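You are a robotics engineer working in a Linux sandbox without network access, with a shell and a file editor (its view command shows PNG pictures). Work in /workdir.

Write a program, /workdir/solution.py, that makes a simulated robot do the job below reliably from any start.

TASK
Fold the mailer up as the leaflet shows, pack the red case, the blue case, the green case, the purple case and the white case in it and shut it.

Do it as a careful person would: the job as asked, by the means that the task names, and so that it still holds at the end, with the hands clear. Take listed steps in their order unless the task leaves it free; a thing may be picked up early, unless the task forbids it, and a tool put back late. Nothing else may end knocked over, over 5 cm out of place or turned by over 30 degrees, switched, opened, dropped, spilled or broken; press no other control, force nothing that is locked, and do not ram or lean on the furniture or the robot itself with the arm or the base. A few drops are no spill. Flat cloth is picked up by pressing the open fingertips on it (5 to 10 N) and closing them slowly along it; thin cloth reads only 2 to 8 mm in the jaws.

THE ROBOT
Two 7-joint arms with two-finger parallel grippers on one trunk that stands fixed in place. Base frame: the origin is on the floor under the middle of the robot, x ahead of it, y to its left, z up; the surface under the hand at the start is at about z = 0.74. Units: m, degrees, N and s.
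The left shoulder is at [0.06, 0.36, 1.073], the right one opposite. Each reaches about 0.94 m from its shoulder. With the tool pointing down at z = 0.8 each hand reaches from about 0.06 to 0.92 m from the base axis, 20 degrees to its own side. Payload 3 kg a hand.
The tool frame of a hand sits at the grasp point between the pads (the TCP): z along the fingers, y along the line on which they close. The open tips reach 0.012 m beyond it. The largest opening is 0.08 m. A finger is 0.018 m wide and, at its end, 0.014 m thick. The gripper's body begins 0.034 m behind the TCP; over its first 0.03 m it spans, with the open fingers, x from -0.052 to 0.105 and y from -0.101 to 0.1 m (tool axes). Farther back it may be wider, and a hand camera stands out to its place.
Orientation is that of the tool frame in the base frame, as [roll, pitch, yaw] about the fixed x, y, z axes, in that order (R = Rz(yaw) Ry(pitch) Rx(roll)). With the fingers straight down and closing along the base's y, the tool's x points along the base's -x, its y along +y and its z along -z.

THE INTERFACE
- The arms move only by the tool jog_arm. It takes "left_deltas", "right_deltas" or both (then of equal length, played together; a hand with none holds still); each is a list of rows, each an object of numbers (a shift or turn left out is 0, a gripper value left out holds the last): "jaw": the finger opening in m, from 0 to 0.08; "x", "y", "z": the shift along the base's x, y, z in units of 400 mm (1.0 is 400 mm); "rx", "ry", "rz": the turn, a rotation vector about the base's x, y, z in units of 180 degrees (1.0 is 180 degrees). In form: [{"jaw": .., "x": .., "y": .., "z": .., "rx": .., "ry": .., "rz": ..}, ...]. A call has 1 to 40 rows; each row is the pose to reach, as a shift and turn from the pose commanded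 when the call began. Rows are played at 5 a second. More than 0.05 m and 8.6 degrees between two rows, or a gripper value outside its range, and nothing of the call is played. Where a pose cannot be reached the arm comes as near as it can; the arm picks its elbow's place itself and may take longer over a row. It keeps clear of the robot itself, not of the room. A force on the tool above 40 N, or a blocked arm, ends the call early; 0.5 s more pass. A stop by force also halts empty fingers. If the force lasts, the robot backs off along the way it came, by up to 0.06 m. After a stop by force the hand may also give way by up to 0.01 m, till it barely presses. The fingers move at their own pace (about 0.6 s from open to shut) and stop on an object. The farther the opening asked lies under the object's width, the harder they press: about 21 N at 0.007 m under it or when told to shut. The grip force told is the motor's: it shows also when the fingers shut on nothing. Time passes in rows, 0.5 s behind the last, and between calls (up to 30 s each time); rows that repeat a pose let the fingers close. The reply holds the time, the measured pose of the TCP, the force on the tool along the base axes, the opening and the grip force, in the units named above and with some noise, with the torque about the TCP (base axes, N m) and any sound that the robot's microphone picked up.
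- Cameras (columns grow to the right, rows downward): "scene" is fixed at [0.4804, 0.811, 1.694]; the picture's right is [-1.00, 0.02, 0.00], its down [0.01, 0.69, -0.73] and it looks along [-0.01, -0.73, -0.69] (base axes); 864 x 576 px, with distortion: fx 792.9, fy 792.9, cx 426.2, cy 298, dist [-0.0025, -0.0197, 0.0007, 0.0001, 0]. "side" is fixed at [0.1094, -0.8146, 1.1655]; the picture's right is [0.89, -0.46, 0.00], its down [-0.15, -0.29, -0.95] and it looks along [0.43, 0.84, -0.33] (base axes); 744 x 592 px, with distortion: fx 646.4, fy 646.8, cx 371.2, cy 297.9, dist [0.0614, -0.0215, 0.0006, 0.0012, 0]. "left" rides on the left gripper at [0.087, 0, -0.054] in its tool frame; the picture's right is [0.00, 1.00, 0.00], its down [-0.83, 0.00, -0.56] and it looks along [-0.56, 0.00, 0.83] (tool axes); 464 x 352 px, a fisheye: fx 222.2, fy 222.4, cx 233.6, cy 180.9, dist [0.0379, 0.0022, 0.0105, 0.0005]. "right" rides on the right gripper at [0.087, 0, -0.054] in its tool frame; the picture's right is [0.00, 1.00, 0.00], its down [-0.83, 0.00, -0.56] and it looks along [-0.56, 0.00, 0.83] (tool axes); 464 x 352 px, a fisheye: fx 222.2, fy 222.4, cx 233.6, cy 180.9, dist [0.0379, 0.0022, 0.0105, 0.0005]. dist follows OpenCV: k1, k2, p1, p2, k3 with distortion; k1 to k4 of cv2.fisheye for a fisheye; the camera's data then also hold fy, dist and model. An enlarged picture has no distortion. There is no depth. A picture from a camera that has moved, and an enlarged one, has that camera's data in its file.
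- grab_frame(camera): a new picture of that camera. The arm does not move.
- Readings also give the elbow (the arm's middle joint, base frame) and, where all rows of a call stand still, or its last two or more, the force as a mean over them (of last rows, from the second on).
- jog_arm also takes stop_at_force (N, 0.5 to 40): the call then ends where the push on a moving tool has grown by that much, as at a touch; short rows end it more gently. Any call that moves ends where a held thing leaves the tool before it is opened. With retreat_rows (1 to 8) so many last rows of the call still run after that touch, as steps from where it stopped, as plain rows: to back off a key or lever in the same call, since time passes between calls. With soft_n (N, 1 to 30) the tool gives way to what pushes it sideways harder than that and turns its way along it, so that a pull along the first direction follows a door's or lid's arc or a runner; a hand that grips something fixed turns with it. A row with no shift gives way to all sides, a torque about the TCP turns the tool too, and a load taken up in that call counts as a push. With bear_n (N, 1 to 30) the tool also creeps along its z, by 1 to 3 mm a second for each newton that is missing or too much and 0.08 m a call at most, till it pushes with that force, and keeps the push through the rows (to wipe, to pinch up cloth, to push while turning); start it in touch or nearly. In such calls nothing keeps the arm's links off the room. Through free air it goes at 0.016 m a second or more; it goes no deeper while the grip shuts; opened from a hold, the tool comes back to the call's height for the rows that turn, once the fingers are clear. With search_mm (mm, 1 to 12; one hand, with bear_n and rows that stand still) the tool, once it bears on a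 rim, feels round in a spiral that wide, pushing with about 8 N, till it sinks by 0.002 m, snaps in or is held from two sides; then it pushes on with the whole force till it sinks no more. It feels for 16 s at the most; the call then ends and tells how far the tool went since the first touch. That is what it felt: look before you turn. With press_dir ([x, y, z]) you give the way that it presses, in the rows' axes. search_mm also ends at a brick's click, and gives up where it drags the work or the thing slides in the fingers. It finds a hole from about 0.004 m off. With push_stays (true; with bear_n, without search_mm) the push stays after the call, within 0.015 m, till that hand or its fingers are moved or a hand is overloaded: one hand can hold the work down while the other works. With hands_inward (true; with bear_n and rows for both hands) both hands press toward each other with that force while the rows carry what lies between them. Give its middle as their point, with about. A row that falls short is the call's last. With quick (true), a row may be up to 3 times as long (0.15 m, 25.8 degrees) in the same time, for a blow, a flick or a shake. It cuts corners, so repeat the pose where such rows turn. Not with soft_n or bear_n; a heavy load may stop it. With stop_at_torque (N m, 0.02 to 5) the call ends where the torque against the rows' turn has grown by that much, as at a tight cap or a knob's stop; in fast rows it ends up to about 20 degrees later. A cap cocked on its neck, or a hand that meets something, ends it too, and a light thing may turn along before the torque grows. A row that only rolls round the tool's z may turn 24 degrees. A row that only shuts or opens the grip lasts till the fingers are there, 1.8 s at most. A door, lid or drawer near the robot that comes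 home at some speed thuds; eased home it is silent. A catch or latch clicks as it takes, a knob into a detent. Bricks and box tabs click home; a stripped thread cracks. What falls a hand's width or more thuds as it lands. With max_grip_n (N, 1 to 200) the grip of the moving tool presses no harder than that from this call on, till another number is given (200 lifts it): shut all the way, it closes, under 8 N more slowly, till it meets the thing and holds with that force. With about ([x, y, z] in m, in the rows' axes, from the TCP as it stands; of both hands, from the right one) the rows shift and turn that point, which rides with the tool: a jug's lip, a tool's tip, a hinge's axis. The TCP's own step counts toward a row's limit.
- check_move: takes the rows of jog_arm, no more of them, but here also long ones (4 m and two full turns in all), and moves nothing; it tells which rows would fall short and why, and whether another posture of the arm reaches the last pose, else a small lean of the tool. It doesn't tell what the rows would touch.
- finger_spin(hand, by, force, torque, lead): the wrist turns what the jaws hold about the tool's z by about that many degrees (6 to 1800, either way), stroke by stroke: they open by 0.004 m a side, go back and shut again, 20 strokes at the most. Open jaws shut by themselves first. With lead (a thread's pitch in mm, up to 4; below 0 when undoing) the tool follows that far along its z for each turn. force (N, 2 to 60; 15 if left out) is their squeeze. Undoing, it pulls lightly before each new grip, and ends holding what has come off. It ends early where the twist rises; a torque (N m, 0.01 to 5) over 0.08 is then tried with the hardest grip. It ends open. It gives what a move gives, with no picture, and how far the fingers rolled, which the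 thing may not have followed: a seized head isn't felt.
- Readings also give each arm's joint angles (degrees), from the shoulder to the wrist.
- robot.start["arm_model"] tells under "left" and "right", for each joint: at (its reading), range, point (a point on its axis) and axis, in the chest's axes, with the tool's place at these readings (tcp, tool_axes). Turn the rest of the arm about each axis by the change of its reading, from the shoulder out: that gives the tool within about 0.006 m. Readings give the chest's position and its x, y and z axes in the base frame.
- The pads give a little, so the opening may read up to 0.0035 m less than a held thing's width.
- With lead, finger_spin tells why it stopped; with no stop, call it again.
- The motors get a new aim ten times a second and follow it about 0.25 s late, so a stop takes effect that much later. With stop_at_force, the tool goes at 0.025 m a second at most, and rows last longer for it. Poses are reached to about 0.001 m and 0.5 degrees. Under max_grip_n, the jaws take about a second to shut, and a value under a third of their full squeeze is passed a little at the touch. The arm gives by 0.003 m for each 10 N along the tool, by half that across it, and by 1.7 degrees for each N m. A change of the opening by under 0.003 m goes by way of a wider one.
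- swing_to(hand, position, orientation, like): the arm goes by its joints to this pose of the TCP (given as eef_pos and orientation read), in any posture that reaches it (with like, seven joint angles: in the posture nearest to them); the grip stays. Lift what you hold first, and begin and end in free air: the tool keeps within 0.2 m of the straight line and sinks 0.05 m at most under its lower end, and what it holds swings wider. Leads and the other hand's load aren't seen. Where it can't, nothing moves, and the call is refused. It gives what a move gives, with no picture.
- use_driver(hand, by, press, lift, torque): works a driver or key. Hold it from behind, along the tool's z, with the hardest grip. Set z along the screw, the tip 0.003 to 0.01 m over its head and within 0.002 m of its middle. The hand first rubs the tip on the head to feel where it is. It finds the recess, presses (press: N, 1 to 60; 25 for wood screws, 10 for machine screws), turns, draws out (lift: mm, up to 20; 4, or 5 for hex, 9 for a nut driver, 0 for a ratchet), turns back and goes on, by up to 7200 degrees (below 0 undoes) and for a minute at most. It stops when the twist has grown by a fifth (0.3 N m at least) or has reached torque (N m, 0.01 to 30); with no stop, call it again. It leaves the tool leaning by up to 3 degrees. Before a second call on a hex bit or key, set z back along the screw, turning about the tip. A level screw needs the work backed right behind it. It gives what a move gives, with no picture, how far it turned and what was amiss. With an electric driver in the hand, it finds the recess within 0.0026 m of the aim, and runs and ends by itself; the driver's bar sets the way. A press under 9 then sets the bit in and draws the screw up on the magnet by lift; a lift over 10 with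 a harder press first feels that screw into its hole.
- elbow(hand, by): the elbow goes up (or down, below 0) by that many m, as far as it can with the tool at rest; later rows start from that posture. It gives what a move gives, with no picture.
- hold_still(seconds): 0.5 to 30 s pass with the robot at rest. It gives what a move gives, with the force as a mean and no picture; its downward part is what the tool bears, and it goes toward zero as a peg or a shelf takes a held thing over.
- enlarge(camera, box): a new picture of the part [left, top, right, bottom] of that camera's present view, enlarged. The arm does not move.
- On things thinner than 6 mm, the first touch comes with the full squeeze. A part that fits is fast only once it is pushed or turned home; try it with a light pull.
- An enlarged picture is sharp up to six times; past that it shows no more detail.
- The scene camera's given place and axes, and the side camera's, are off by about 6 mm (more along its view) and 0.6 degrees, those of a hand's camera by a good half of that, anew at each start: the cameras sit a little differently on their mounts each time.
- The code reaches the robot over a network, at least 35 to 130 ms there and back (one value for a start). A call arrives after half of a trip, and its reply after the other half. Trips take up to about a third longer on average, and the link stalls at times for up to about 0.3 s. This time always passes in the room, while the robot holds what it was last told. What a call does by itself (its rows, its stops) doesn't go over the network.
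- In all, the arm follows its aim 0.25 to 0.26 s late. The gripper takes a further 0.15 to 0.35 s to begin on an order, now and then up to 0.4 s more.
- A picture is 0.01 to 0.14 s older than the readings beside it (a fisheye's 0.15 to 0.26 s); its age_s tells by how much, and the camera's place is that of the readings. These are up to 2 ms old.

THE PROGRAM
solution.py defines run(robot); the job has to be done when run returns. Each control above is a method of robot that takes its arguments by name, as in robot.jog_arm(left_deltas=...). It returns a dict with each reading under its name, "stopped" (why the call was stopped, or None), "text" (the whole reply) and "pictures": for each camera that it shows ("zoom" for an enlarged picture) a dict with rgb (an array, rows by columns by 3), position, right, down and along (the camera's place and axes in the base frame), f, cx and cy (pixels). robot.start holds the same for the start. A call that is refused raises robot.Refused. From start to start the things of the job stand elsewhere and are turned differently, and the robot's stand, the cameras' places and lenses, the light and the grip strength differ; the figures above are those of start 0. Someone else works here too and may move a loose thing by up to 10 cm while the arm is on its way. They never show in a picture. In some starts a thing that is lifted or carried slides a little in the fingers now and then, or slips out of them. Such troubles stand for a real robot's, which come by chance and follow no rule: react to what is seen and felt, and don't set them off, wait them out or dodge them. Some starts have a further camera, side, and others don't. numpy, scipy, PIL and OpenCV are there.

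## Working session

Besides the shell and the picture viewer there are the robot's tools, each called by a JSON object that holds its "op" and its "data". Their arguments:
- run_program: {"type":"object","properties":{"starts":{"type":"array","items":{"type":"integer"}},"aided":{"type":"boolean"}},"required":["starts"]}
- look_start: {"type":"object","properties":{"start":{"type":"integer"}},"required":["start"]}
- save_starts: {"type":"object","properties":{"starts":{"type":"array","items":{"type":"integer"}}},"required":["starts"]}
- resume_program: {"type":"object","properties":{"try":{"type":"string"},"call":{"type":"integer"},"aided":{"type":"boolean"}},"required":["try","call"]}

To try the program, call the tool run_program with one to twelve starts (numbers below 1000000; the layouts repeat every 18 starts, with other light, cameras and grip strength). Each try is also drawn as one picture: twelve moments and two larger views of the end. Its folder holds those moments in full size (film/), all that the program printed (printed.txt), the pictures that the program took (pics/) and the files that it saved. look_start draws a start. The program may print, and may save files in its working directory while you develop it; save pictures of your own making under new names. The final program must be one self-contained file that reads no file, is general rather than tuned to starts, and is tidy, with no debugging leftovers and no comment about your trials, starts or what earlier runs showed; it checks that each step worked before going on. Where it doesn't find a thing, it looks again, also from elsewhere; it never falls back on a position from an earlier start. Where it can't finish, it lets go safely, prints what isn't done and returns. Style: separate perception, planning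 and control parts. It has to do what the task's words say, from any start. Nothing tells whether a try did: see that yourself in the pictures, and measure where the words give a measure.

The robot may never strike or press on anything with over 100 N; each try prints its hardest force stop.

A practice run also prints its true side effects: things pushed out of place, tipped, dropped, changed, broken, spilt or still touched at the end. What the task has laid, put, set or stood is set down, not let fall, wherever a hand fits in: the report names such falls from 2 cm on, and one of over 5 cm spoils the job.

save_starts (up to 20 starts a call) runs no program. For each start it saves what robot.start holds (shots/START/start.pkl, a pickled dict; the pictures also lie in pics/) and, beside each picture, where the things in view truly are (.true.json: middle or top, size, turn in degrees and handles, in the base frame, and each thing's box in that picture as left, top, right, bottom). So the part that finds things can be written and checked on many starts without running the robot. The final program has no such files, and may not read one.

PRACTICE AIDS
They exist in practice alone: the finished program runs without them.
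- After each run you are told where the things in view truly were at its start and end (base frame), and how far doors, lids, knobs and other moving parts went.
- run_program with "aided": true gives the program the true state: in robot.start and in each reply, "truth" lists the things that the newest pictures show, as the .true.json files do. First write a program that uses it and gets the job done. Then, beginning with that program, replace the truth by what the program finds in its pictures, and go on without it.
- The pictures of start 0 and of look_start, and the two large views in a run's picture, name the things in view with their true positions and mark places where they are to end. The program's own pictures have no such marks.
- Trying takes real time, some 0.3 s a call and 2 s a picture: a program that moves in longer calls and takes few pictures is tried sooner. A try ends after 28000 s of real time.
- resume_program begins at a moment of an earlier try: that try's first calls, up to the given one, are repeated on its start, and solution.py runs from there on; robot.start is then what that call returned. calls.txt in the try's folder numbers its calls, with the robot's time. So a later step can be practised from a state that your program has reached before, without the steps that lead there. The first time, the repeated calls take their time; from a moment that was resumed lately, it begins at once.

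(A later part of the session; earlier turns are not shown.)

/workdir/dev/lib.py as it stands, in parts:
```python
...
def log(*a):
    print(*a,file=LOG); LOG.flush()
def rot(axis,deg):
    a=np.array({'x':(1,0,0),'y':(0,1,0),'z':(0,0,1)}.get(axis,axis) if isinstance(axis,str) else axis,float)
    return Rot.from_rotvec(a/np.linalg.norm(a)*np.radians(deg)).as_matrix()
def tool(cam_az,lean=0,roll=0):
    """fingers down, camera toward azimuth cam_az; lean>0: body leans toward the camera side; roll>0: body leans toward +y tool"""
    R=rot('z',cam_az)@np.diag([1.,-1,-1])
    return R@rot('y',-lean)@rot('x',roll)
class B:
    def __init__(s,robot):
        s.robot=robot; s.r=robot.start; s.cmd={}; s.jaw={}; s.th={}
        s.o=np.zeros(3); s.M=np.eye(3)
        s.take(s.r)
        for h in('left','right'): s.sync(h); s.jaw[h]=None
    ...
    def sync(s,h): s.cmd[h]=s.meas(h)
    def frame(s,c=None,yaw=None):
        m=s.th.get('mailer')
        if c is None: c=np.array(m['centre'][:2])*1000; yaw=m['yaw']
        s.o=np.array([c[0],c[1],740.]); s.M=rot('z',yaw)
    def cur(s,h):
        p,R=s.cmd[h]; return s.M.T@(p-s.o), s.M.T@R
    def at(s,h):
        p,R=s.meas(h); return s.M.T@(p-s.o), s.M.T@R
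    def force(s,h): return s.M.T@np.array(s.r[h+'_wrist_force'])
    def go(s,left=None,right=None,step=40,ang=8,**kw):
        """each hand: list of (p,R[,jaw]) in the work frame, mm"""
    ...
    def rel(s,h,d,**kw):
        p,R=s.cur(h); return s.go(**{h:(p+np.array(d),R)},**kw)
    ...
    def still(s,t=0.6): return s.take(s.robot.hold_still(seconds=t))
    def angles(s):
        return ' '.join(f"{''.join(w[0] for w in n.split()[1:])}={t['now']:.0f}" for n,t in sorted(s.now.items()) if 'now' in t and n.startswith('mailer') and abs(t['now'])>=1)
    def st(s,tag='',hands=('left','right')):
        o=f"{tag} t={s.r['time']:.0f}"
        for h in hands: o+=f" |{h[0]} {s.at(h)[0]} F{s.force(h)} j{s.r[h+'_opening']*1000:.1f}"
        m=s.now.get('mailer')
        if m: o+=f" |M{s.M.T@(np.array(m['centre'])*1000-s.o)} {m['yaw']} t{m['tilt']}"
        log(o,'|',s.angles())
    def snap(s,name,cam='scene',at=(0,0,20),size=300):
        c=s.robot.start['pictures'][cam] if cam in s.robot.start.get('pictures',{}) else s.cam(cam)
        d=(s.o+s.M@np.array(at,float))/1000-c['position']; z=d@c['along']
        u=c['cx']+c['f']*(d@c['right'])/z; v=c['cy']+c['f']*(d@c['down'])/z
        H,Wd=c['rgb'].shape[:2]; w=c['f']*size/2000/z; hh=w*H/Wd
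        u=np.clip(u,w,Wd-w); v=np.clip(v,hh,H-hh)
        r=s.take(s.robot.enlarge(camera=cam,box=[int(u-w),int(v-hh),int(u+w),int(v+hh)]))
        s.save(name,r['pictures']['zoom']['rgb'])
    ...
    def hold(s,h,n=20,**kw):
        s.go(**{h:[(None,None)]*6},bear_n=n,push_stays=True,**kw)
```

View /workdir/v/m.png

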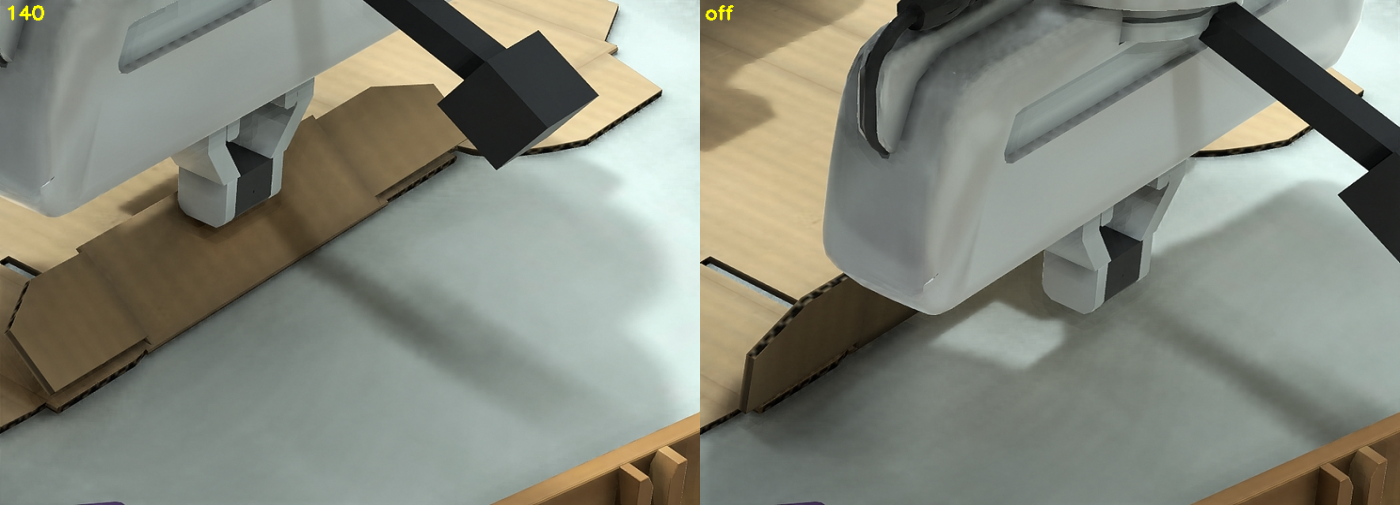

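```bash
cd /workdir; cat > dev/rect.py <<'E'
import cv2,json,numpy as np
im=cv2.imread('runs/002_start7/pics/005_zoom.png'); c=json.load(open('runs/002_start7/pics/005_zoom.json'))
# crease crossings picked in the picture -> known hinge positions
src=np.float32([[447,139],[626,182],[562,459],[361,402],[219,91],[116,323]])
dst=np.float32([[96.5,56.5],[96.5,-56.5],[-96.5,-56.5],[-96.5,56.5],[91.8,197.3],[-91.8,197.3]])
S=4
xs,ys=np.meshgrid(np.arange(-150,150,1/S),np.arange(240,-150,-1/S))
a=np.radians(-83.2);o=np.array([.642,.082,.7428])
P=o+np.stack([xs*np.cos(a)-ys*np.sin(a),xs*np.sin(a)+ys*np.cos(a),0*xs],-1)/1000
d=P-c['position'];z=d@c['along']
u=c['cx']+c['f']*(d@c['right'])/z;v=c['cy']+c['f']*(d@c['down'])/z
out=cv2.remap(im,u.astype('f4'),v.astype('f4'),cv2.INTER_CUBIC)
for x in range(-150,150,10):
    cv2.line(out,((x+150)*S,0),((x+150)*S,12 if x%50 else 1560),(255,0,0),1); 
    if x%50==0: cv2.putText(out,str(x),((x+150)*S+2,26),0,.5,(255,0,0))
for y in range(-150,240,10):
    cv2.line(out,(0,(240-y)*S),(12 if y%50 else 1200,(240-y)*S),(255,0,0),1)
    if y%50==0: cv2.putText(out,str(y),(14,(240-y)*S-2),0,.5,(255,0,0))
cv2.imwrite('v/rect.png',out)
E
python3 dev/rect.py
```

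```text
(no output)
```

View /workdir/v/rect.png

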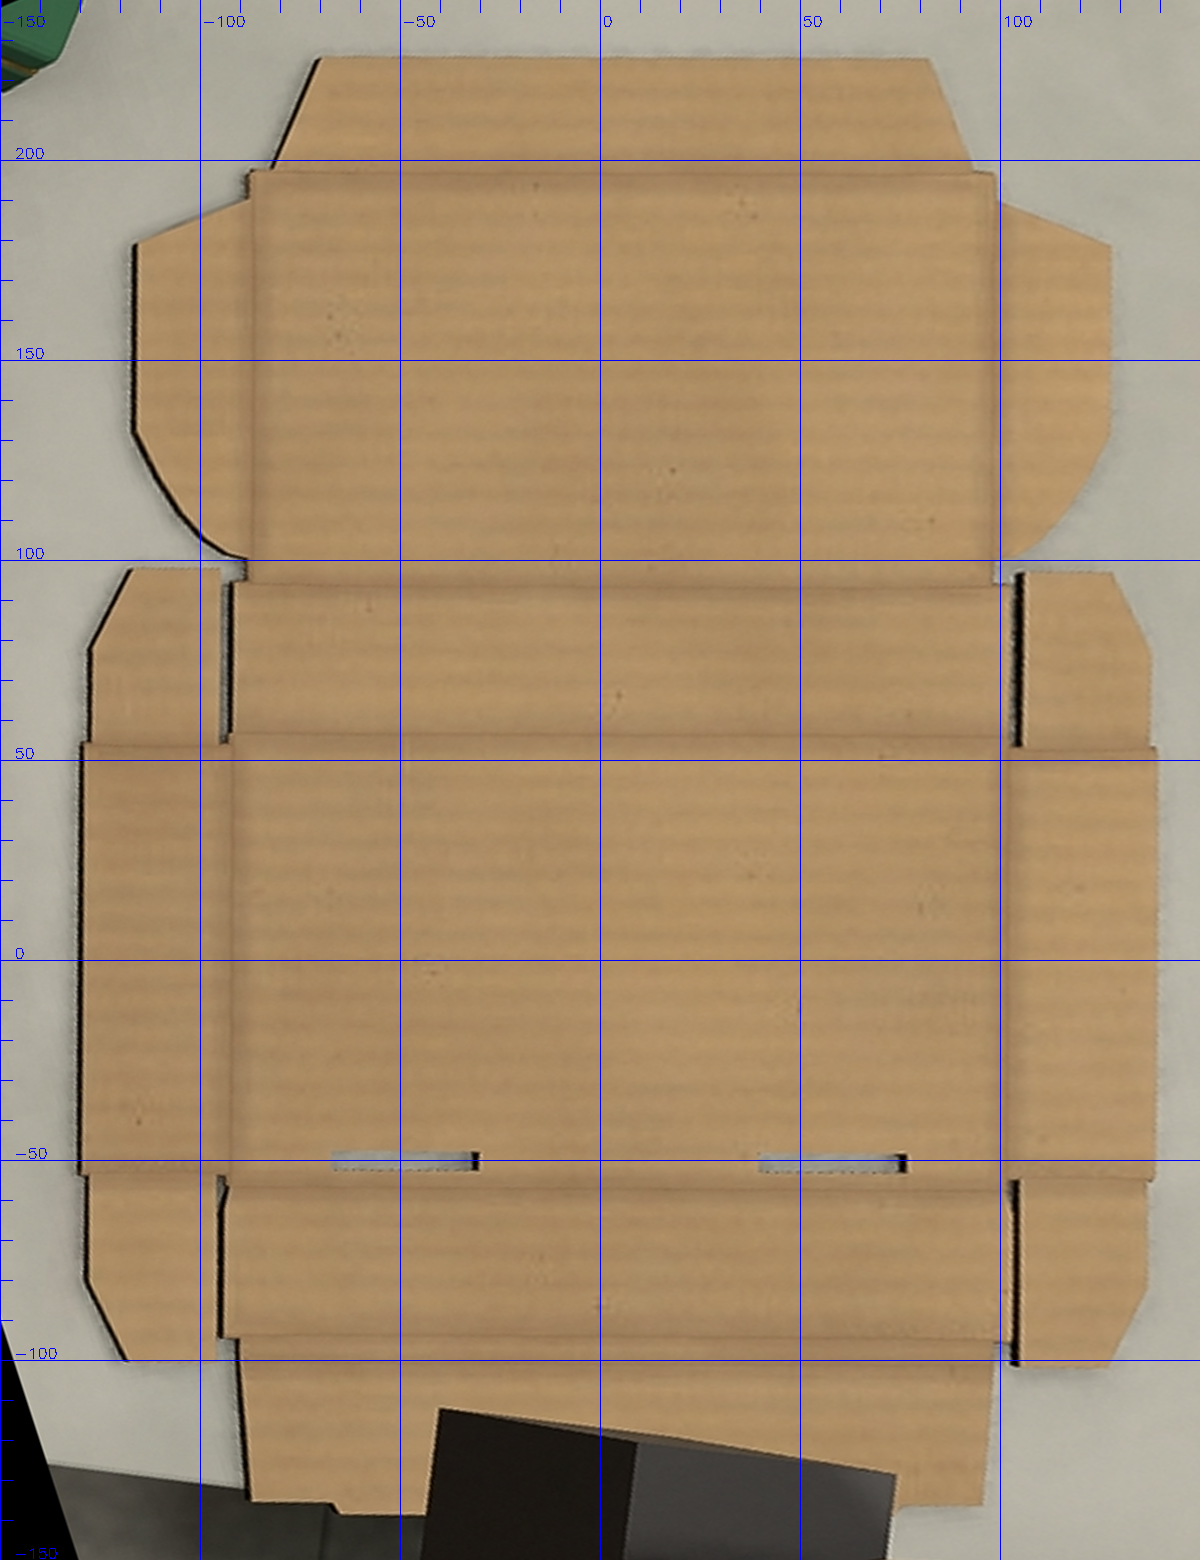

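```bash
cd /workdir; cat > dev/steps.py <<'E'
HAND={1:'right',-1:'left'}
def slab(s,lean=0,roll=0): return tool(0 if s>0 else 180,lean,roll)
def wdir(b,v): return [float(x) for x in b.M@np.array(v,float)]
def fl(b,h,z=110):
    p,R=b.at(h); b.sync(h); b.go(**{h:((p[0],p[1],z),R)}); b.sync(h)
def pin(b,s,x,y,lean=6,n=25):
    h=HAND[s]; R=slab(s,lean)
    b.go(**{h:[((x,y,90),R,0),((x,y,23),R)]})
    b.go(**{h:((x,y,8),R)},step=1.5,stop_at_force=2)
    b.go(**{h:[(None,None)]*3},bear_n=10,press_dir=[0,0,-1]); b.hold(h,n,press_dir=[0,0,-1]); b.st('pin',[h])
def pry(b,h,p,R,inw,rise=17,n=10,jaw=0):
    p=np.array(p,float); d=wdir(b,inw)
    b.go(**{h:[(p+(0,0,80),R,jaw),(p+(0,0,18),R)]})
    b.go(**{h:(p+(0,0,6),R)},step=1.5,stop_at_force=2)
    b.go(**{h:[(None,None)]*8},bear_n=3,press_dir=d); b.st(' edge',[h])
    q=b.cur(h)[0]
    b.go(**{h:[(q,R)]*3+[(q+(0,0,z),R) for z in list(np.arange(.5,3,.5))+list(np.arange(3,rise+.1,1))]},bear_n=n,press_dir=d); b.st(' rise',[h])
    return q
def tipfor(th,H=96.5,L=37.5,over=9,r=28,w=9.2):
    a=np.radians(th); u=np.array([np.cos(a),np.sin(a)]); n=np.array([np.sin(a),-np.cos(a)])
    if th<=90:
        C=np.array([H,1.4])+L*u+1.4*n; E=C-(0,over); E[1]=max(E[1],1)
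    else: E=np.array([H,1.4])+r*u+1.4*n
    return np.array([E[0]+w,0,E[1]+12.2])
def side(b,s,dwell=15):
    h=HAND[s]; R=slab(s); m=np.array([s,1,1])
    pry(b,h,(s*149,0,0),R,(-s,0,0))
    b.go(**{h:[(b.cur(h)[0]+(s*14,0,0),R)]},step=5); b.sync(h); b.st(' free',[h])
    b.go(**{h:[((tipfor(10)+(4,0,0))*m,R)]+[(tipfor(t)*m,R) for t in np.arange(10,132,5)]+[(tipfor(132)*m,R)]*3}); b.st(' over',[h])
    b.still(dwell)
    b.go(**{h:[((tipfor(t)+(2,0,0))*m,R) for t in np.arange(130,60,-10)]+[((s*135,0,45),R),((s*135,0,90),R)]}); b.st(' side',[h])
def earpt(th,r=36,z=27):
    a=np.radians(th); u=np.array([-np.sin(a),-np.cos(a)]); n=np.array([np.cos(a),-np.sin(a)])
    c=np.array([9.2*np.clip(n[0]*3,-1,1),14.7*np.clip(n[1]*3,-1,1)])
    k=np.array([9.2*np.sign(n[0]),14.7*np.sign(n[1])])
    q=np.array([99,-53.5])+r*u+1.4*n+c+n*((k-c)@n)
    return np.array([q[0],q[1],z])
def ear(b,s,f,top=150,dwell=5):
    h=HAND[s]; R=slab(s); m=np.array([s,-f,1]); r=34 if f<0 else 32
    p=earpt(0,r)+(12,0,0)
    b.go(**{h:[((p+(0,0,50))*m,R,0),(p*m,R)]+[(earpt(t,r)*m,R) for t in np.arange(0,top+1,7.5)]+[(earpt(top,r)*m,R)]*3}); b.st(' earover',[h])
    b.still(dwell)
    b.go(**{h:[(earpt(t,r)*m,R) for t in np.arange(top,70,-15)]+[((earpt(70,r)+(0,0,50))*m,R)]}); b.st(' ear',[h])
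E
cat > dev/e8.py <<'E'
def run(robot):
    b=B(robot); b.frame()
    b.go(left=((-100,0,150),slab(-1),0),right=((100,0,150),slab(1),0))
    pin(b,-1,-45,0); side(b,1); fl(b,'left'); b.go(left=((-149,0,110),slab(-1)))
    b.frame(); pin(b,1,45,0); side(b,-1)
    fl(b,'right'); b.frame(); pin(b,1,70,0,0)
    ear(b,-1,-1); ear(b,-1,1,160); b.snap('ears','side',(0,0,20),350)
    fl(b,'right'); b.go(right=((130,0,110),slab(1))); b.frame();  pin(b,-1,-75,0,0)
    ear(b,1,-1,157.5); ear(b,1,1,165); b.snap('ears','side',(0,0,20),350)
E
./mk dev/steps.py dev/e8.py
```

```text
(no output)
```

{"op": "run_program", "data": {"starts": [4], "aided": true}}

```text
start 4: the program crashed; ended at 129 s after 39 calls; force stops 1, the hardest at 40 N; side effects: parcel is still touched; picture: runs/011_start4/film.png
truly, at the start (base frame, m): mailer middle [0.547, 0.011, 0.741], turned -76.0 degrees; red case middle [0.559, 0.287, 0.753], turned -109.0 degrees; mailer inside top [0.549, 0.012, 0.743], turned -76.0 degrees; blue case middle [0.748, 0.236, 0.753], turned 63.0 degrees; green case middle [0.633, 0.238, 0.753], turned -141.0 degrees; purple case middle [0.435, -0.18, 0.753], turned -25.0 degrees; white case middle [0.752, -0.123, 0.753], turned 8.0 degrees; mailer right back ear middle [0.647, -0.083, 0.741], turned to 0.0 degrees (shut 90.0, open 0.0); mailer right side middle [0.575, -0.101, 0.741], turned to 0.0 degrees (shut 90.0, open 0.0); mailer right lid wing middle [0.716, -0.056, 0.741], turned to 0.0 degrees (shut 90.0, open 0.0); wooden cloth tray middle [0.564, -0.32, 0.76], turned -90.0 degrees; mailer right front ear middle [0.501, -0.118, 0.741], turned to 0.0 degrees (shut 90.0, open 0.0); mailer back wall middle [0.621, 0.029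, 0.741], turned to -0.0 degrees (shut 90.0, open 0.0); mailer lid middle [0.689, 0.045, 0.741], turned to -0.0 degrees (shut 90.0, open 0.0); casting flask middle [0.734, 0.48, 0.816], turned 90.0 degrees; mailer lid flap middle [0.752, 0.061, 0.741], turned to 0.0 degrees (shut 90.0, open 0.0)
truly, at the end (base frame, m): mailer middle [0.546, 0.037, 0.741], turned -77.0 degrees; red case middle [0.559, 0.287, 0.753], turned -109.0 degrees; mailer inside top [0.548, 0.038, 0.743], turned -77.0 degrees; blue case middle [0.748, 0.236, 0.753], turned 63.0 degrees; green case middle [0.633, 0.238, 0.753], turned -141.0 degrees; purple case middle [0.435, -0.18, 0.753], turned -25.0 degrees; white case middle [0.752, -0.123, 0.753], turned 8.0 degrees; mailer right side middle [0.572, -0.075, 0.742], turned to 0.8 degrees (shut 90.0, open 0.0); mailer left back ear middle [0.592, 0.166, 0.742], turned to 0.1 degrees (shut 90.0, open 0.0); mailer right back ear middle [0.645, -0.057, 0.742], turned to 0.1 degrees (shut 90.0, open 0.0); mailer right front ear middle [0.498, -0.092, 0.742], turned to 0.0 degrees (shut 90.0, open 0.0); mailer back wall middle [0.619, 0.055, 0.741], turned to 0.1 degrees (shut 90.0, open 0.0); mailer front wall middle [0.473, 0.02, 0.742], turned to 0.0 degrees (shut 90.0, open 0.0); mailer left lid wing middle [0.665, 0.174, 0.742], turned to 0.0 degrees (shut 90.0, open 0.0); mailer left side middle [0.519, 0.149, 0.742], turned to 2.4 degrees (shut 90.0, open 0.0); mailer wall top middle [0.451, 0.015, 0.742], turned to -0.0 degrees (shut 90.0, open 0.0)
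truly, parts that move: mailer right back ear turns from 90 (shut) to 0 (open) degrees: 0 at the start, 0 to 0.1 on the way, 0.1 at the end; mailer right side turns from 90 (shut) to 0 (open) degrees: 0 at the start, 0 to 0.9 on the way, 0.8 at the end; mailer right lid wing turns from 90 (shut) to 0 (open) degrees: 0 at the start, 0 to 0 on the way, 0 at the end; mailer right front ear turns from 90 (shut) to 0 (open) degrees: 0 at the start, 0 to 0 on the way, 0 at the end; mailer back wall turns from 90 (shut) to 0 (open) degrees: -0 at the start, -0 to 0.1 on the way, 0.1 at the end; mailer lid turns from 90 (shut) to 0 (open) degrees: -0 at the start, -0 to -0 on the way, -0 at the end; mailer lid flap turns from 90 (shut) to 0 (open) degrees: 0 at the start, 0 to 0 on the way, 0 at the end; mailer left side turns from 90 (shut) to 0 (open) degrees: 0 at the start, 0 to 2.4 on the way, 2.4 at the end
Traceback (most recent call last):
  File "solution.py", line 156, in run
    fl(b,'right'); b.go(right=((130,0,110),slab(1))); b.frame();  pin(b,-1,-75,0,0)
    ~~^^^^^^^^^^^
  File "solution.py", line 110, in fl
    p,R=b.at(h); b.sync(h); b.go(**{h:((p[0],p[1],z),R)}); b.sync(h)
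        ~~~~^^^
  File "solution.py", line 34, in at
    p,R=s.meas(h); return s.M.T@(p-s.o), s.M.T@R
        ~~~~~~^^^
  File "solution.py", line 25, in meas
    return np.array(s.r[h+'_eef_pos'])*1000, Rot.from_euler('xyz',s.r[h+'_orientation'],degrees=True).as_matrix()
                    ~~~^^^^^^^^^^^^^^
KeyError: 'right_eef_pos'
```

```bash
cd /workdir; ./show
```

```text
/workdir/runs/011_start4
pin t=10 |l [-43.9   0.2  15.5] F[-6.4 -6.5 25. ] j0.0 |M[0.2 1.  1. ] -76.0 t0 | 
   ! ['stopped in row 6 (right hand): the force on the tool passed its limit at 40 N (the readings are from after the stop); the commanded pose is now the measured one']
 edge t=16 |r [140.7   0.7  12.5] F[ 1.2  0.5 -0.2] j0.0 |M[-1.9  0.5  1. ] -76.0 t0 | 
 rise t=21 |r [75.4  0.5 29. ] F[-0.7  0.2  0. ] j0.0 |M[-24.3   1.9   1. ] -77.0 t0 | 
 free t=22 |r [89.5  1.  28.4] F[-0.6  0.6  0.7] j0.0 |M[-24.3   1.9   1. ] -77.0 t0 | 
 over t=28 |r [87.6 -0.1 35.6] F[0.  0.  0.2] j0.0 |M[-24.3   1.9   1. ] -77.0 t0 | 
 side t=47 |r [135.8  -0.3  89.5] F[ 0.4  0.3 -0.7] j0.0 |M[-24.3   1.9   1. ] -77.0 t0 | 
pin t=56 |r [44.2  0.3 15.6] F[ 3.9 -8.1 26.5] j0.0 |M[-1.   0.2  1. ] -77.0 t0 | 
 edge t=61 |l [-143.     2.    12.3] F[-2.8  0.7 -1.2] j0.0 |M[-1.   0.2  1. ] -77.0 t0 | 
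 rise t=66 |l [-136.3    1.9   28.8] F[ 0.4 -0.9 -0.4] j0.0 |M[-0.7  1.2  1. ] -77.0 t0 | ls=2
 free t=68 |l [-149.6    2.5   29.2] F[ 0.6  0.4 -0.6] j0.0 |M[-0.7  1.2  1. ] -77.0 t0 | ls=2
 over t=74 |l [-89.    0.1  35.2] F[ 0.7  0.3 -0.5] j0.0 |M[-0.7  1.2  1. ] -77.0 t0 | ls=2
 side t=92 |l [-135.8   -0.2   89.9] F[-0.1 -0.1  0.2] j0.0 |M[-0.5  2.2  1. ] -77.0 t0 | ls=2
pin t=100 |r [69.8  1.8 15. ] F[ 4.  -8.4 26.1] j0.0 |M[-0.7  1.2  1. ] -77.0 t0 | ls=2
 earover t=106 |l [-72.4 -40.   26.5] F[-0.3 -0.5 -0.7] j0.0 |M[-0.7  1.2  1. ] -77.0 t0 | ls=2
 ear t=114 |l [-78.  -81.3  76. ] F[0.5 0.3 0.4] j0.0 |M[-0.7  1.2  1. ] -77.0 t0 | ls=2
 earover t=121 |l [-78.2  38.5  27.2] F[ 0.   0.  -0.5] j0.0 |M[-0.5  2.2  1. ] -77.0 t0 | ls=2
 ear t=129 |l [-79.7  79.7  76.4] F[ 0.   0.  -0.2] j0.0 |M[-0.5  2.2  1. ] -77.0 t0 | ls=2
```

View /workdir/v/m.png

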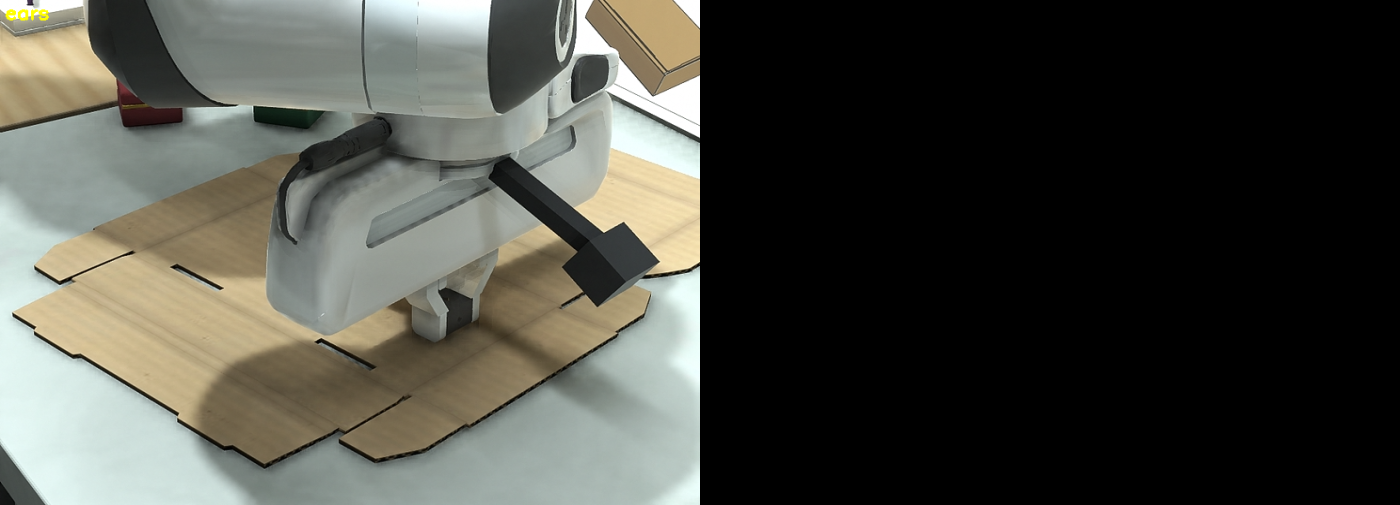

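```bash
cd /workdir; python3 - <<'E'
s=open('/workdir/dev/lib.py').read()
s=s.replace("        s.r=r\n","        s.r={**s.r,**r}\n")
s=s.replace("s.robot=robot; s.r=robot.start; s.cmd={}","s.robot=robot; s.r=robot.start if 'left_eef_pos' in robot.start else robot.hold_still(seconds=0.5); s.cmd={}")
open('/workdir/dev/lib.py','w').write(s)
E
cat > dev/e9.py <<'E'
def run(robot):
    b=B(robot); b.frame()
    b.go(left=((-100,0,150),slab(-1),0),right=((100,0,150),slab(1),0))
    pin(b,1,70,0,0,28); h='left'; d=wdir(b,(1,0,0))
    T=[(n,slab(-1,l),-147,0,'side l%d'%l) for l in (0,3,-3,6) for n in (7,12)]+[(7,rot('z',z)@slab(-1),-148,0,'side yaw%d'%z) for z in (-4,4)]
    T+=[(n,rot('y',-l)@tool(-90),-98,80,'pad l%d'%l) for l in (3,6) for n in (4,8)]
    T+=[(n,rot('y',-l)@tool(-90),-153,0,'back l%d'%l) for l in (0,3) for n in (7,12)]
    for n,R,x,j,name in T:
        b.go(left=[((x,0,35),R,j),((x,0,17),R)])
        st=b.go(left=((x,0,6),R),step=1,stop_at_force=2); z0=b.at(h)[0][2]
        p=b.cur(h)[0]
        st=b.go(left=(p+(9,0,0),R),step=.7,stop_at_force=4)
        e=b.at(h)[0]; q=b.cur(h)[0]
        st2=b.go(left=[(None,None)]*5,bear_n=n,press_dir=d,push_stays=True); f0=b.force(h); q=b.cur(h)[0]
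        st3=b.go(left=[(q+(0,0,z),R) for z in np.arange(.5,5.1,.5)],bear_n=n,press_dir=d,push_stays=True)
        log(name,n,'edge',e,q,'F0',f0,'end',b.at(h)[0],b.force(h),b.angles(),'Rz',b.force('right')[2].round(),b.M.T@(np.array(b.now['mailer']['centre'])*1000-b.o))
        a=b.now.get('mailer left side',{}).get('now',0)
        p=b.at(h)[0]
        if a>3:
            b.go(left=[(p-(0,0,5),R)],step=1,bear_n=n,press_dir=d)
        b.sync(h); b.rel(h,(-5,0,3)); b.sync(h)
        if b.force('right')[2]<15: b.hold('right',10);b.hold('right',28)
E
./mk dev/steps.py dev/e9.py
```

```text
(no output)
```

{"op": "run_program", "data": {"starts": [4], "aided": true}}

```text
start 4: the program ran to its end; ended at 211 s after 128 calls; force stops 0; side effects: parcel is still touched; parcel left side is still touched; picture: runs/012_start4/film.png
truly, at the start (base frame, m): mailer middle [0.547, 0.011, 0.741], turned -76.0 degrees; red case middle [0.559, 0.287, 0.753], turned -109.0 degrees; mailer inside top [0.549, 0.012, 0.743], turned -76.0 degrees; blue case middle [0.748, 0.236, 0.753], turned 63.0 degrees; green case middle [0.633, 0.238, 0.753], turned -141.0 degrees; purple case middle [0.435, -0.18, 0.753], turned -25.0 degrees; white case middle [0.752, -0.123, 0.753], turned 8.0 degrees; mailer right back ear middle [0.647, -0.083, 0.741], turned to 0.0 degrees (shut 90.0, open 0.0); mailer right side middle [0.575, -0.101, 0.741], turned to 0.0 degrees (shut 90.0, open 0.0); mailer right lid wing middle [0.716, -0.056, 0.741], turned to 0.0 degrees (shut 90.0, open 0.0); wooden cloth tray middle [0.564, -0.32, 0.76], turned -90.0 degrees; mailer right front ear middle [0.501, -0.118, 0.741], turned to 0.0 degrees (shut 90.0, open 0.0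); mailer back wall middle [0.621, 0.029, 0.741], turned to -0.0 degrees (shut 90.0, open 0.0); mailer lid middle [0.689, 0.045, 0.741], turned to -0.0 degrees (shut 90.0, open 0.0); casting flask middle [0.734, 0.48, 0.816], turned 90.0 degrees; mailer lid flap middle [0.752, 0.061, 0.741], turned to 0.0 degrees (shut 90.0, open 0.0)
truly, at the end (base frame, m): mailer middle [0.551, 0.01, 0.741], turned -75.0 degrees; red case middle [0.559, 0.287, 0.753], turned -109.0 degrees; mailer inside top [0.553, 0.011, 0.743], turned -75.0 degrees; blue case middle [0.748, 0.236, 0.753], turned 63.0 degrees; green case middle [0.633, 0.238, 0.753], turned -141.0 degrees; purple case middle [0.435, -0.18, 0.753], turned -25.0 degrees; white case middle [0.752, -0.123, 0.753], turned 8.0 degrees; mailer left side middle [0.522, 0.122, 0.743], turned to 3.5 degrees (shut 90.0, open 0.0); mailer right side middle [0.58, -0.101, 0.742], turned to 0.3 degrees (shut 90.0, open 0.0); mailer left front ear middle [0.449, 0.102, 0.743], turned to -0.0 degrees (shut 90.0, open 0.0); mailer left back ear middle [0.594, 0.14, 0.743], turned to 0.1 degrees (shut 90.0, open 0.0); mailer right back ear middle [0.652, -0.082, 0.742], turned to 0.2 degrees (shut 90.0, open 0.0); mailer right front ear middle [0.507, -0.12, 0.742], turned to 0.0 degrees (shut 90.0, open 0.0); mailer back wall middle [0.624, 0.029, 0.741], turned to 0.2 degrees (shut 90.0, open 0.0); mailer front wall middle [0.478, -0.009, 0.742], turned to 0.1 degrees (shut 90.0, open 0.0); mailer wall top middle [0.457, -0.014, 0.742], turned to -0.0 degrees (shut 90.0, open 0.0)
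truly, parts that move: mailer right back ear turns from 90 (shut) to 0 (open) degrees: 0 at the start, 0 to 0.2 on the way, 0.2 at the end; mailer right side turns from 90 (shut) to 0 (open) degrees: 0 at the start, 0 to 0.3 on the way, 0.3 at the end; mailer right lid wing turns from 90 (shut) to 0 (open) degrees: 0 at the start, 0 to 0 on the way, 0 at the end; mailer right front ear turns from 90 (shut) to 0 (open) degrees: 0 at the start, 0 to 0 on the way, 0 at the end; mailer back wall turns from 90 (shut) to 0 (open) degrees: -0 at the start, -0 to 0.2 on the way, 0.2 at the end; mailer lid turns from 90 (shut) to 0 (open) degrees: -0 at the start, -0 to -0 on the way, -0 at the end; mailer lid flap turns from 90 (shut) to 0 (open) degrees: 0 at the start, 0 to 0 on the way, 0 at the end; mailer left side turns from 90 (shut) to 0 (open) degrees: 0 at the start, -0.1 to 6.6 on the way, 3.5 at the end
```

```bash
cd /workdir; ./show
```

```text
/workdir/runs/012_start4
pin t=10 |r [70.   0.8 15.1] F[ 3.6 -8.8 27.1] j0.1 |M[-0.7  1.2  1. ] -76.0 t0 | 
side l0 7 edge [-147.2   -0.4   12.5] [-142.5   -0.6   12.3] F0 [-4.9 -0.2  2.8] end [-142.4   -0.6   16. ] [-6.2  0.8 -1. ] ls=5 Rz 28.0 [-0.5  2.2  1. ]
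side l0 12 edge [-143.7    0.3   12.4] [-142.2    0.8   12.1] F0 [-11.9  -2.    5.3] end [-141.8    0.9   15.2] [-11.    0.7  -0.5] ls=4 Rz 27.0 [0.7 2.9 1. ]
side l3 7 edge [-146.3    0.1   13.3] [-142.4    0.1   12.7] F0 [-6.3  0.   1.7] end [-142.3    0.    16.8] [-6.3 -0.9 -0.1] ls=7 Rz 28.0 [0.7 2.9 1. ]
side l3 12 edge [-143.2    0.1   12.8] [-142.1    0.1   12.6] F0 [-12.6  -2.    2.2] end [-141.6    0.2   16.2] [-11.2   0.9  -1.2] ls=6 Rz 28.0 [1.  3.9 1. ]
side l-3 7 edge [-146.2   -0.7   13. ] [-140.8   -0.8   12.8] F0 [-8.1 -1.7  1.6] end [-140.6   -0.9   16.5] [-5.2  0.1 -2. ] ls=6 Rz 28.0 [1.  3.9 1. ]
side l-3 12 edge [-140.9   -0.5   13. ] [-140.6   -0.4   12.8] F0 [-11.8  -1.3   2.6] end [-140.3   -0.2   16.1] [-10.6   0.7  -0.4] ls=5 Rz 29.0 [1.  3.9 1. ]
side l6 7 edge [-144.3   -0.5   13.6] [-142.3    0.2   13.1] F0 [-6.   0.  -0.5] end [-142.     0.2   17.1] [-6.7  0.5 -0.7] ls=6 Rz 28.0 [1.2 4.9 1. ]
side l6 12 edge [-144.8   -0.1   13.2] [-142.1    0.1   13.2] F0 [-14.   -2.3   2.8] end [-142.     0.2   15.9] [-10.6  -1.5  -1.5] ls=5 Rz 28.0 [1.2 4.9 1. ]
side yaw-4 7 edge [-147.    -0.4   12.2] [-141.6    0.2   12.4] F0 [-3.9  0.1  3.2] end [-140.7    0.3   15.4] [-7.4  0.3 -2. ] ls=6 Rz 28.0 [1.2 4.9 1. ]
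side yaw4 7 edge [-147.9    0.6   12.3] [-141.6    0.9   12.4] F0 [-4.5 -0.3  1.3] end [-140.9    0.8   15.8] [-5.9  0.  -1.1] ls=7 Rz 27.0 [1.2 4.9 1. ]
pad l3 4 edge [-97.1  -0.7  15.3] [-93.2  -0.5  15.2] F0 [-1.5  0.1  1.2] end [-91.   -0.3  19.7] [0.3 0.1 0. ] ls=1 Rz 28.0 [1.  3.9 1. ]
pad l3 8 edge [-92.9  -0.   14.8] [-92.5  -0.3  14.8] F0 [-8.  -1.5  1.5] end [-92.8  -0.2  18.1] [-6.3 -0.3 -0.9] ls=6 Rz 28.0 [1.  3.9 1. ]
pad l6 4 edge [-93.8  -0.4  18.4] [-93.6  -0.3  17.7] F0 [-4.2 -1.5  2.1] end [-87.6  -0.2  22.6] [-0.1  0.2 -0.6]  Rz 27.0 [1.  3.9 1. ]
pad l6 8 edge [-93.9  -0.5  18.1] [-93.4   0.3  17.4] F0 [-6.6  0.1  1.9] end [-90.4   0.1  22.8] [0.  0.  0.6] ls=1 Rz 28.0 [1.  3.9 1. ]
back l0 7 edge [-151.9   -0.1   12.5] [-145.4   -0.1   12.3] F0 [-4.9  0.5  3.4] end [-145.1   -0.3   15.8] [-5.9  1.1 -0.9] ls=5 Rz 28.0 [1.  3.9 1. ]
back l0 12 edge [-152.2    0.8   12.1] [-145.2    0.3   12.2] F0 [-12.3  -1.1   4.1] end [-143.6    0.4   15.7] [-8.7  1.1 -1.2] ls=6 Rz 28.0 [1.  3.9 1. ]
back l3 7 edge [-151.8    0.8   13. ] [-145.5    1.    13.1] F0 [-6.4 -1.   1.5] end [-144.8    1.2   17. ] [-5.7  0.1 -0.8] ls=7 Rz 28.0 [1.  3.9 1. ]
back l3 12 edge [-153.     0.3   13.1] [-145.3    1.1   12.8] F0 [-10.   -1.2   3.2] end [-144.3    1.    15.4] [-10.6  -0.3  -0.7] ls=5 Rz 27.0 [1.  3.9 1. ]
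```

```bash
cd /workdir; python3 - <<'E'
s=open('/workdir/dev/steps.py').read()
a=s.index('def pry'); e=s.index('def tipfor')
s=s[:a]+'''def pry(b,h,p,R,inw,rise=17,n=14,jaw=0):
    p=np.array(p,float); d=wdir(b,inw); inw=np.array(inw,float); p=p-4*inw
    b.go(**{h:[(p+(0,0,70),R,jaw),(p+(0,0,19),R)]})
    b.go(**{h:(p+(0,0,6),R)},step=1.2,stop_at_force=2)
    p=b.cur(h)[0]+(0,0,0.3)
    for k in range(4):
        p=p+inw*(5 if k==0 else 1.5)
        b.go(**{h:[(p,R)]*3},step=.8)
        if -b.force(h)@inw>4: break
    b.st(' edge',[h])
    b.go(**{h:[(None,None)]*4},bear_n=n,press_dir=d,push_stays=True); b.st(' push',[h])
    q=b.cur(h)[0]
    b.go(**{h:[(q,R)]*2+[(q+(0,0,z),R) for z in list(np.arange(.5,6,.5))+list(np.arange(6,rise+.1,1))]},bear_n=n,press_dir=d); b.st(' rise',[h])
    return q
'''+s[e:]
s=s.replace("pry(b,h,(s*149,0,0),R","pry(b,h,(s*143,0,0),R").replace("n=25)","n=28)")
open('/workdir/dev/steps.py','w').write(s)
E
./mk dev/steps.py dev/e8.py
```

```text
(no output)
```

{"op": "run_program", "data": {"starts": [4], "aided": true}}

```text
start 4: the program ran to its end; ended at 180 s after 57 calls; force stops 0; side effects: parcel is still touched; picture: runs/013_start4/film.png
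truly, at the start (base frame, m): mailer middle [0.547, 0.011, 0.741], turned -76.0 degrees; red case middle [0.559, 0.287, 0.753], turned -109.0 degrees; mailer inside top [0.549, 0.012, 0.743], turned -76.0 degrees; blue case middle [0.748, 0.236, 0.753], turned 63.0 degrees; green case middle [0.633, 0.238, 0.753], turned -141.0 degrees; purple case middle [0.435, -0.18, 0.753], turned -25.0 degrees; white case middle [0.752, -0.123, 0.753], turned 8.0 degrees; mailer right back ear middle [0.647, -0.083, 0.741], turned to 0.0 degrees (shut 90.0, open 0.0); mailer right side middle [0.575, -0.101, 0.741], turned to 0.0 degrees (shut 90.0, open 0.0); mailer right lid wing middle [0.716, -0.056, 0.741], turned to 0.0 degrees (shut 90.0, open 0.0); wooden cloth tray middle [0.564, -0.32, 0.76], turned -90.0 degrees; mailer right front ear middle [0.501, -0.118, 0.741], turned to 0.0 degrees (shut 90.0, open 0.0); mailer back wall middle [0.621, 0.029, 0.741], turned to -0.0 degrees (shut 90.0, open 0.0); mailer lid middle [0.689, 0.045, 0.741], turned to -0.0 degrees (shut 90.0, open 0.0); casting flask middle [0.734, 0.48, 0.816], turned 90.0 degrees; mailer lid flap middle [0.752, 0.061, 0.741], turned to 0.0 degrees (shut 90.0, open 0.0)
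truly, at the end (base frame, m): mailer middle [0.567, -0.026, 0.741], turned -75.0 degrees; red case middle [0.559, 0.287, 0.753], turned -109.0 degrees; mailer inside top [0.568, -0.026, 0.743], turned -75.0 degrees; blue case middle [0.748, 0.236, 0.753], turned 63.0 degrees; green case middle [0.633, 0.238, 0.753], turned -141.0 degrees; purple case middle [0.435, -0.18, 0.753], turned -25.0 degrees; white case middle [0.752, -0.123, 0.753], turned 8.0 degrees; mailer left side middle [0.537, 0.085, 0.742], turned to 1.0 degrees (shut 90.0, open 0.0); mailer right back ear middle [0.669, -0.117, 0.744], turned to 0.0 degrees (shut 90.0, open 0.0); mailer left back ear middle [0.609, 0.104, 0.742], turned to 0.2 degrees (shut 90.0, open 0.0); mailer left front ear middle [0.464, 0.065, 0.742], turned to 0.1 degrees (shut 90.0, open 0.0); mailer front wall middle [0.494, -0.046, 0.742], turned to 0.0 degrees (shut 90.0, open 0.0); mailer right lid wing middle [0.737, -0.089, 0.742], turned to 0.0 degrees (shut 90.0, open 0.0); mailer back wall middle [0.639, -0.006, 0.741], turned to 0.2 degrees (shut 90.0, open 0.0); mailer right side middle [0.597, -0.137, 0.744], turned to 7.5 degrees (shut 90.0, open 0.0); mailer wall top middle [0.473, -0.051, 0.742], turned to -0.0 degrees (shut 90.0, open 0.0)
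truly, parts that move: mailer right back ear turns from 90 (shut) to 0 (open) degrees: 0 at the start, 0 to 0.1 on the way, 0 at the end; mailer right side turns from 90 (shut) to 0 (open) degrees: 0 at the start, 0 to 24.7 on the way, 7.5 at the end; mailer right lid wing turns from 90 (shut) to 0 (open) degrees: 0 at the start, 0 to 0 on the way, 0 at the end; mailer right front ear turns from 90 (shut) to 0 (open) degrees: 0 at the start, 0 to 0 on the way, -0 at the end; mailer back wall turns from 90 (shut) to 0 (open) degrees: -0 at the start, -0 to 0.2 on the way, 0.2 at the end; mailer lid turns from 90 (shut) to 0 (open) degrees: -0 at the start, -0 to -0 on the way, -0 at the end; mailer lid flap turns from 90 (shut) to 0 (open) degrees: 0 at the start, 0 to 0 on the way, -0 at the end; mailer left side turns from 90 (shut) to 0 (open) degrees: 0 at the start, 0 to 1.1 on the way, 1 at the end
```

```bash
cd /workdir; ./show
```

```text
/workdir/runs/013_start4
pin t=10 |l [-44.2   0.4  15.6] F[-4.6 -7.  28.1] j0.0 |M[0.2 1.  1. ] -76.0 t0 | 
 edge t=18 |r [142.6   0.4  12.6] F[ 6.   2.1 -0.8] j0.1 |M[0.2 1.  1. ] -76.0 t0 | 
 push t=19 |r [142.5   0.6  12.3] F[13.5  0.1  0.9] j0.1 |M[0.2 1.  1. ] -76.0 t0 | 
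 rise t=25 |r [138.6   0.9  29. ] F[13.2 -0.2  1.1] j0.1 |M[0.2 1.  1. ] -76.0 t0 | rs=25
 free t=26 |r [145.9   0.2  29.7] F[ 0.1 -0.  -0.2] j0.1 |M[0.5 1.9 1. ] -76.0 t0 | rs=6
 over t=32 |r [89.3  0.8 35.3] F[-0.2 -0.  -0.2] j0.1 |M[0.5 1.9 1. ] -76.0 t0 | rs=8
 side t=51 |r [135.7   0.2  89.3] F[-0.2 -0.  -0.1] j0.1 |M[0.5 1.9 1. ] -76.0 t0 | rs=8
pin t=61 |r [44.7  1.7 15.7] F[ 3.4 -9.1 28.3] j0.1 |M[-0.7  1.2  1. ] -76.0 t0 | rs=8
 edge t=70 |l [-139.6    1.2   12.4] F[-4.3  0.5 -0.2] j0.0 |M[2.7 2.4 1. ] -76.0 t0 | rs=8
 push t=72 |l [-130.1    1.5   12.7] F[-3.4 -1.4  0.3] j0.0 |M[12.1  3.2  1. ] -76.0 t0 | rs=8
 rise t=77 |l [-50.7   1.7  27.8] F[-8.7 -0.2 -1.5] j0.0 |M[40.3  4.4  1. ] -75.0 t0 | ls=1 rs=8
 free t=78 |l [-61.3   1.4  29.2] F[0.1 0.3 0.8] j0.0 |M[39.3  4.6  1. ] -75.0 t0 | ls=1 rs=8
 over t=85 |l [-88.4   0.1  35.6] F[0.5 0.3 0.8] j0.0 |M[39.3  4.6  1. ] -75.0 t0 | ls=1 rs=8
 side t=104 |l [-135.6   -2.1   89.9] F[-0.1 -0.7 -0.3] j0.0 |M[39.3  4.6  1. ] -75.0 t0 | ls=1 rs=8
pin t=111 |r [68.3  2.  14.8] F[  2.9 -10.3  28.7] j0.1 |M[-0.7  1.2  1. ] -75.0 t0 | ls=1 rs=8
 earover t=118 |l [-71.5 -42.3  27.5] F[ 0.2 -0.1  0.7] j0.0 |M[-0.4  2.2  1. ] -75.0 t0 | ls=1 rs=8
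 ear t=126 |l [-77.8 -83.7  76.8] F[ 0.3 -0.2 -0.2] j0.0 |M[-1.4  2.4  1. ] -75.0 t0 | ls=1 rs=8
 earover t=133 |l [-76.9  37.6  26.9] F[-0.6 -0.2  0.8] j0.0 |M[-1.4  2.4  1. ] -75.0 t0 | ls=1 rs=8
 ear t=141 |l [-79.6  79.1  76.7] F[-0.5  0.1 -0.7] j0.0 |M[-1.2  3.4  1. ] -75.0 t0 | ls=1 rs=8
pin t=150 |l [-75.2  -0.6  15. ] F[-7.6 -5.4 29.6] j0.0 |M[1.2 0.7 1. ] -75.0 t0 | ls=1 rs=8
 earover t=156 |r [ 76.3 -38.5  28.9] F[ 1.  -0.1  0. ] j0.1 |M[1.2 0.7 1. ] -75.0 t0 | ls=1 rs=8
 ear t=165 |r [ 78.3 -80.8  77.7] F[0.2 0.1 0.1] j0.1 |M[2.2 0.4 1. ] -75.0 t0 | ls=1 rs=8
 earover t=172 |r [80.1 34.4 28.3] F[-0.9  0.4 -0.6] j0.1 |M[2.4 1.4 1. ] -75.0 t0 | ls=1 rs=8
 ear t=180 |r [79.1 78.6 78.1] F[-0.5  1.1 -0.3] j0.1 |M[2.4 1.4 1. ] -75.0 t0 | ls=1 rs=8
```

View /workdir/v/m.png

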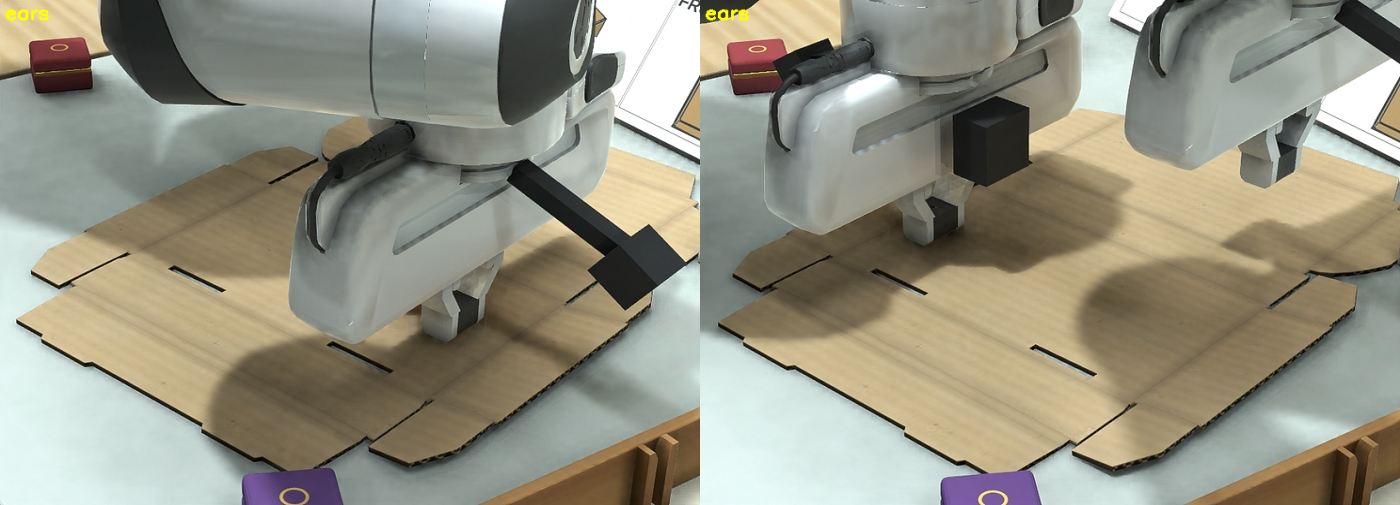

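```bash
cd /workdir; sed -n 14,30p runs/013_start4/calls.txt | cut -c1-150; cat > dev/e10.py <<'E'
def run(robot):
    b=B(robot); b.frame(); b.st('start')
    h='left';R=slab(-1); p=np.array([-147.,0,0])
    b.go(**{h:[(p+(0,0,70),R,0),(p+(0,0,19),R)]}); b.st('a'); log(b.r['text'][-400:])
    b.go(**{h:(p+(0,0,6),R)},step=1.2,stop_at_force=2); b.st('b')
    p=b.cur(h)[0]+(0,0,0.3)
    for k in range(4):
        p=p+np.array([1,0,0])*(5 if k==0 else 1.5)
        b.go(**{h:[(p,R)]*3},step=.8); b.st('c')
E
./mk dev/steps.py dev/e10.py
```

```text
14 47.8 s hold_still
15 51.1 s jog_arm
16 52.3 s jog_arm
17 53.7 s jog_arm
18 56.0 s jog_arm
19 57.8 s jog_arm
20 59.0 s jog_arm
21 60.8 s jog_arm
22 62.2 s jog_arm
23 64.6 s jog_arm
24 67.5 s jog_arm
25 68.9 s jog_arm
26 70.3 s jog_arm
27 71.7 s jog_arm
28 77.3 s jog_arm
29 78.5 s jog_arm
30 85.3 s jog_arm
```

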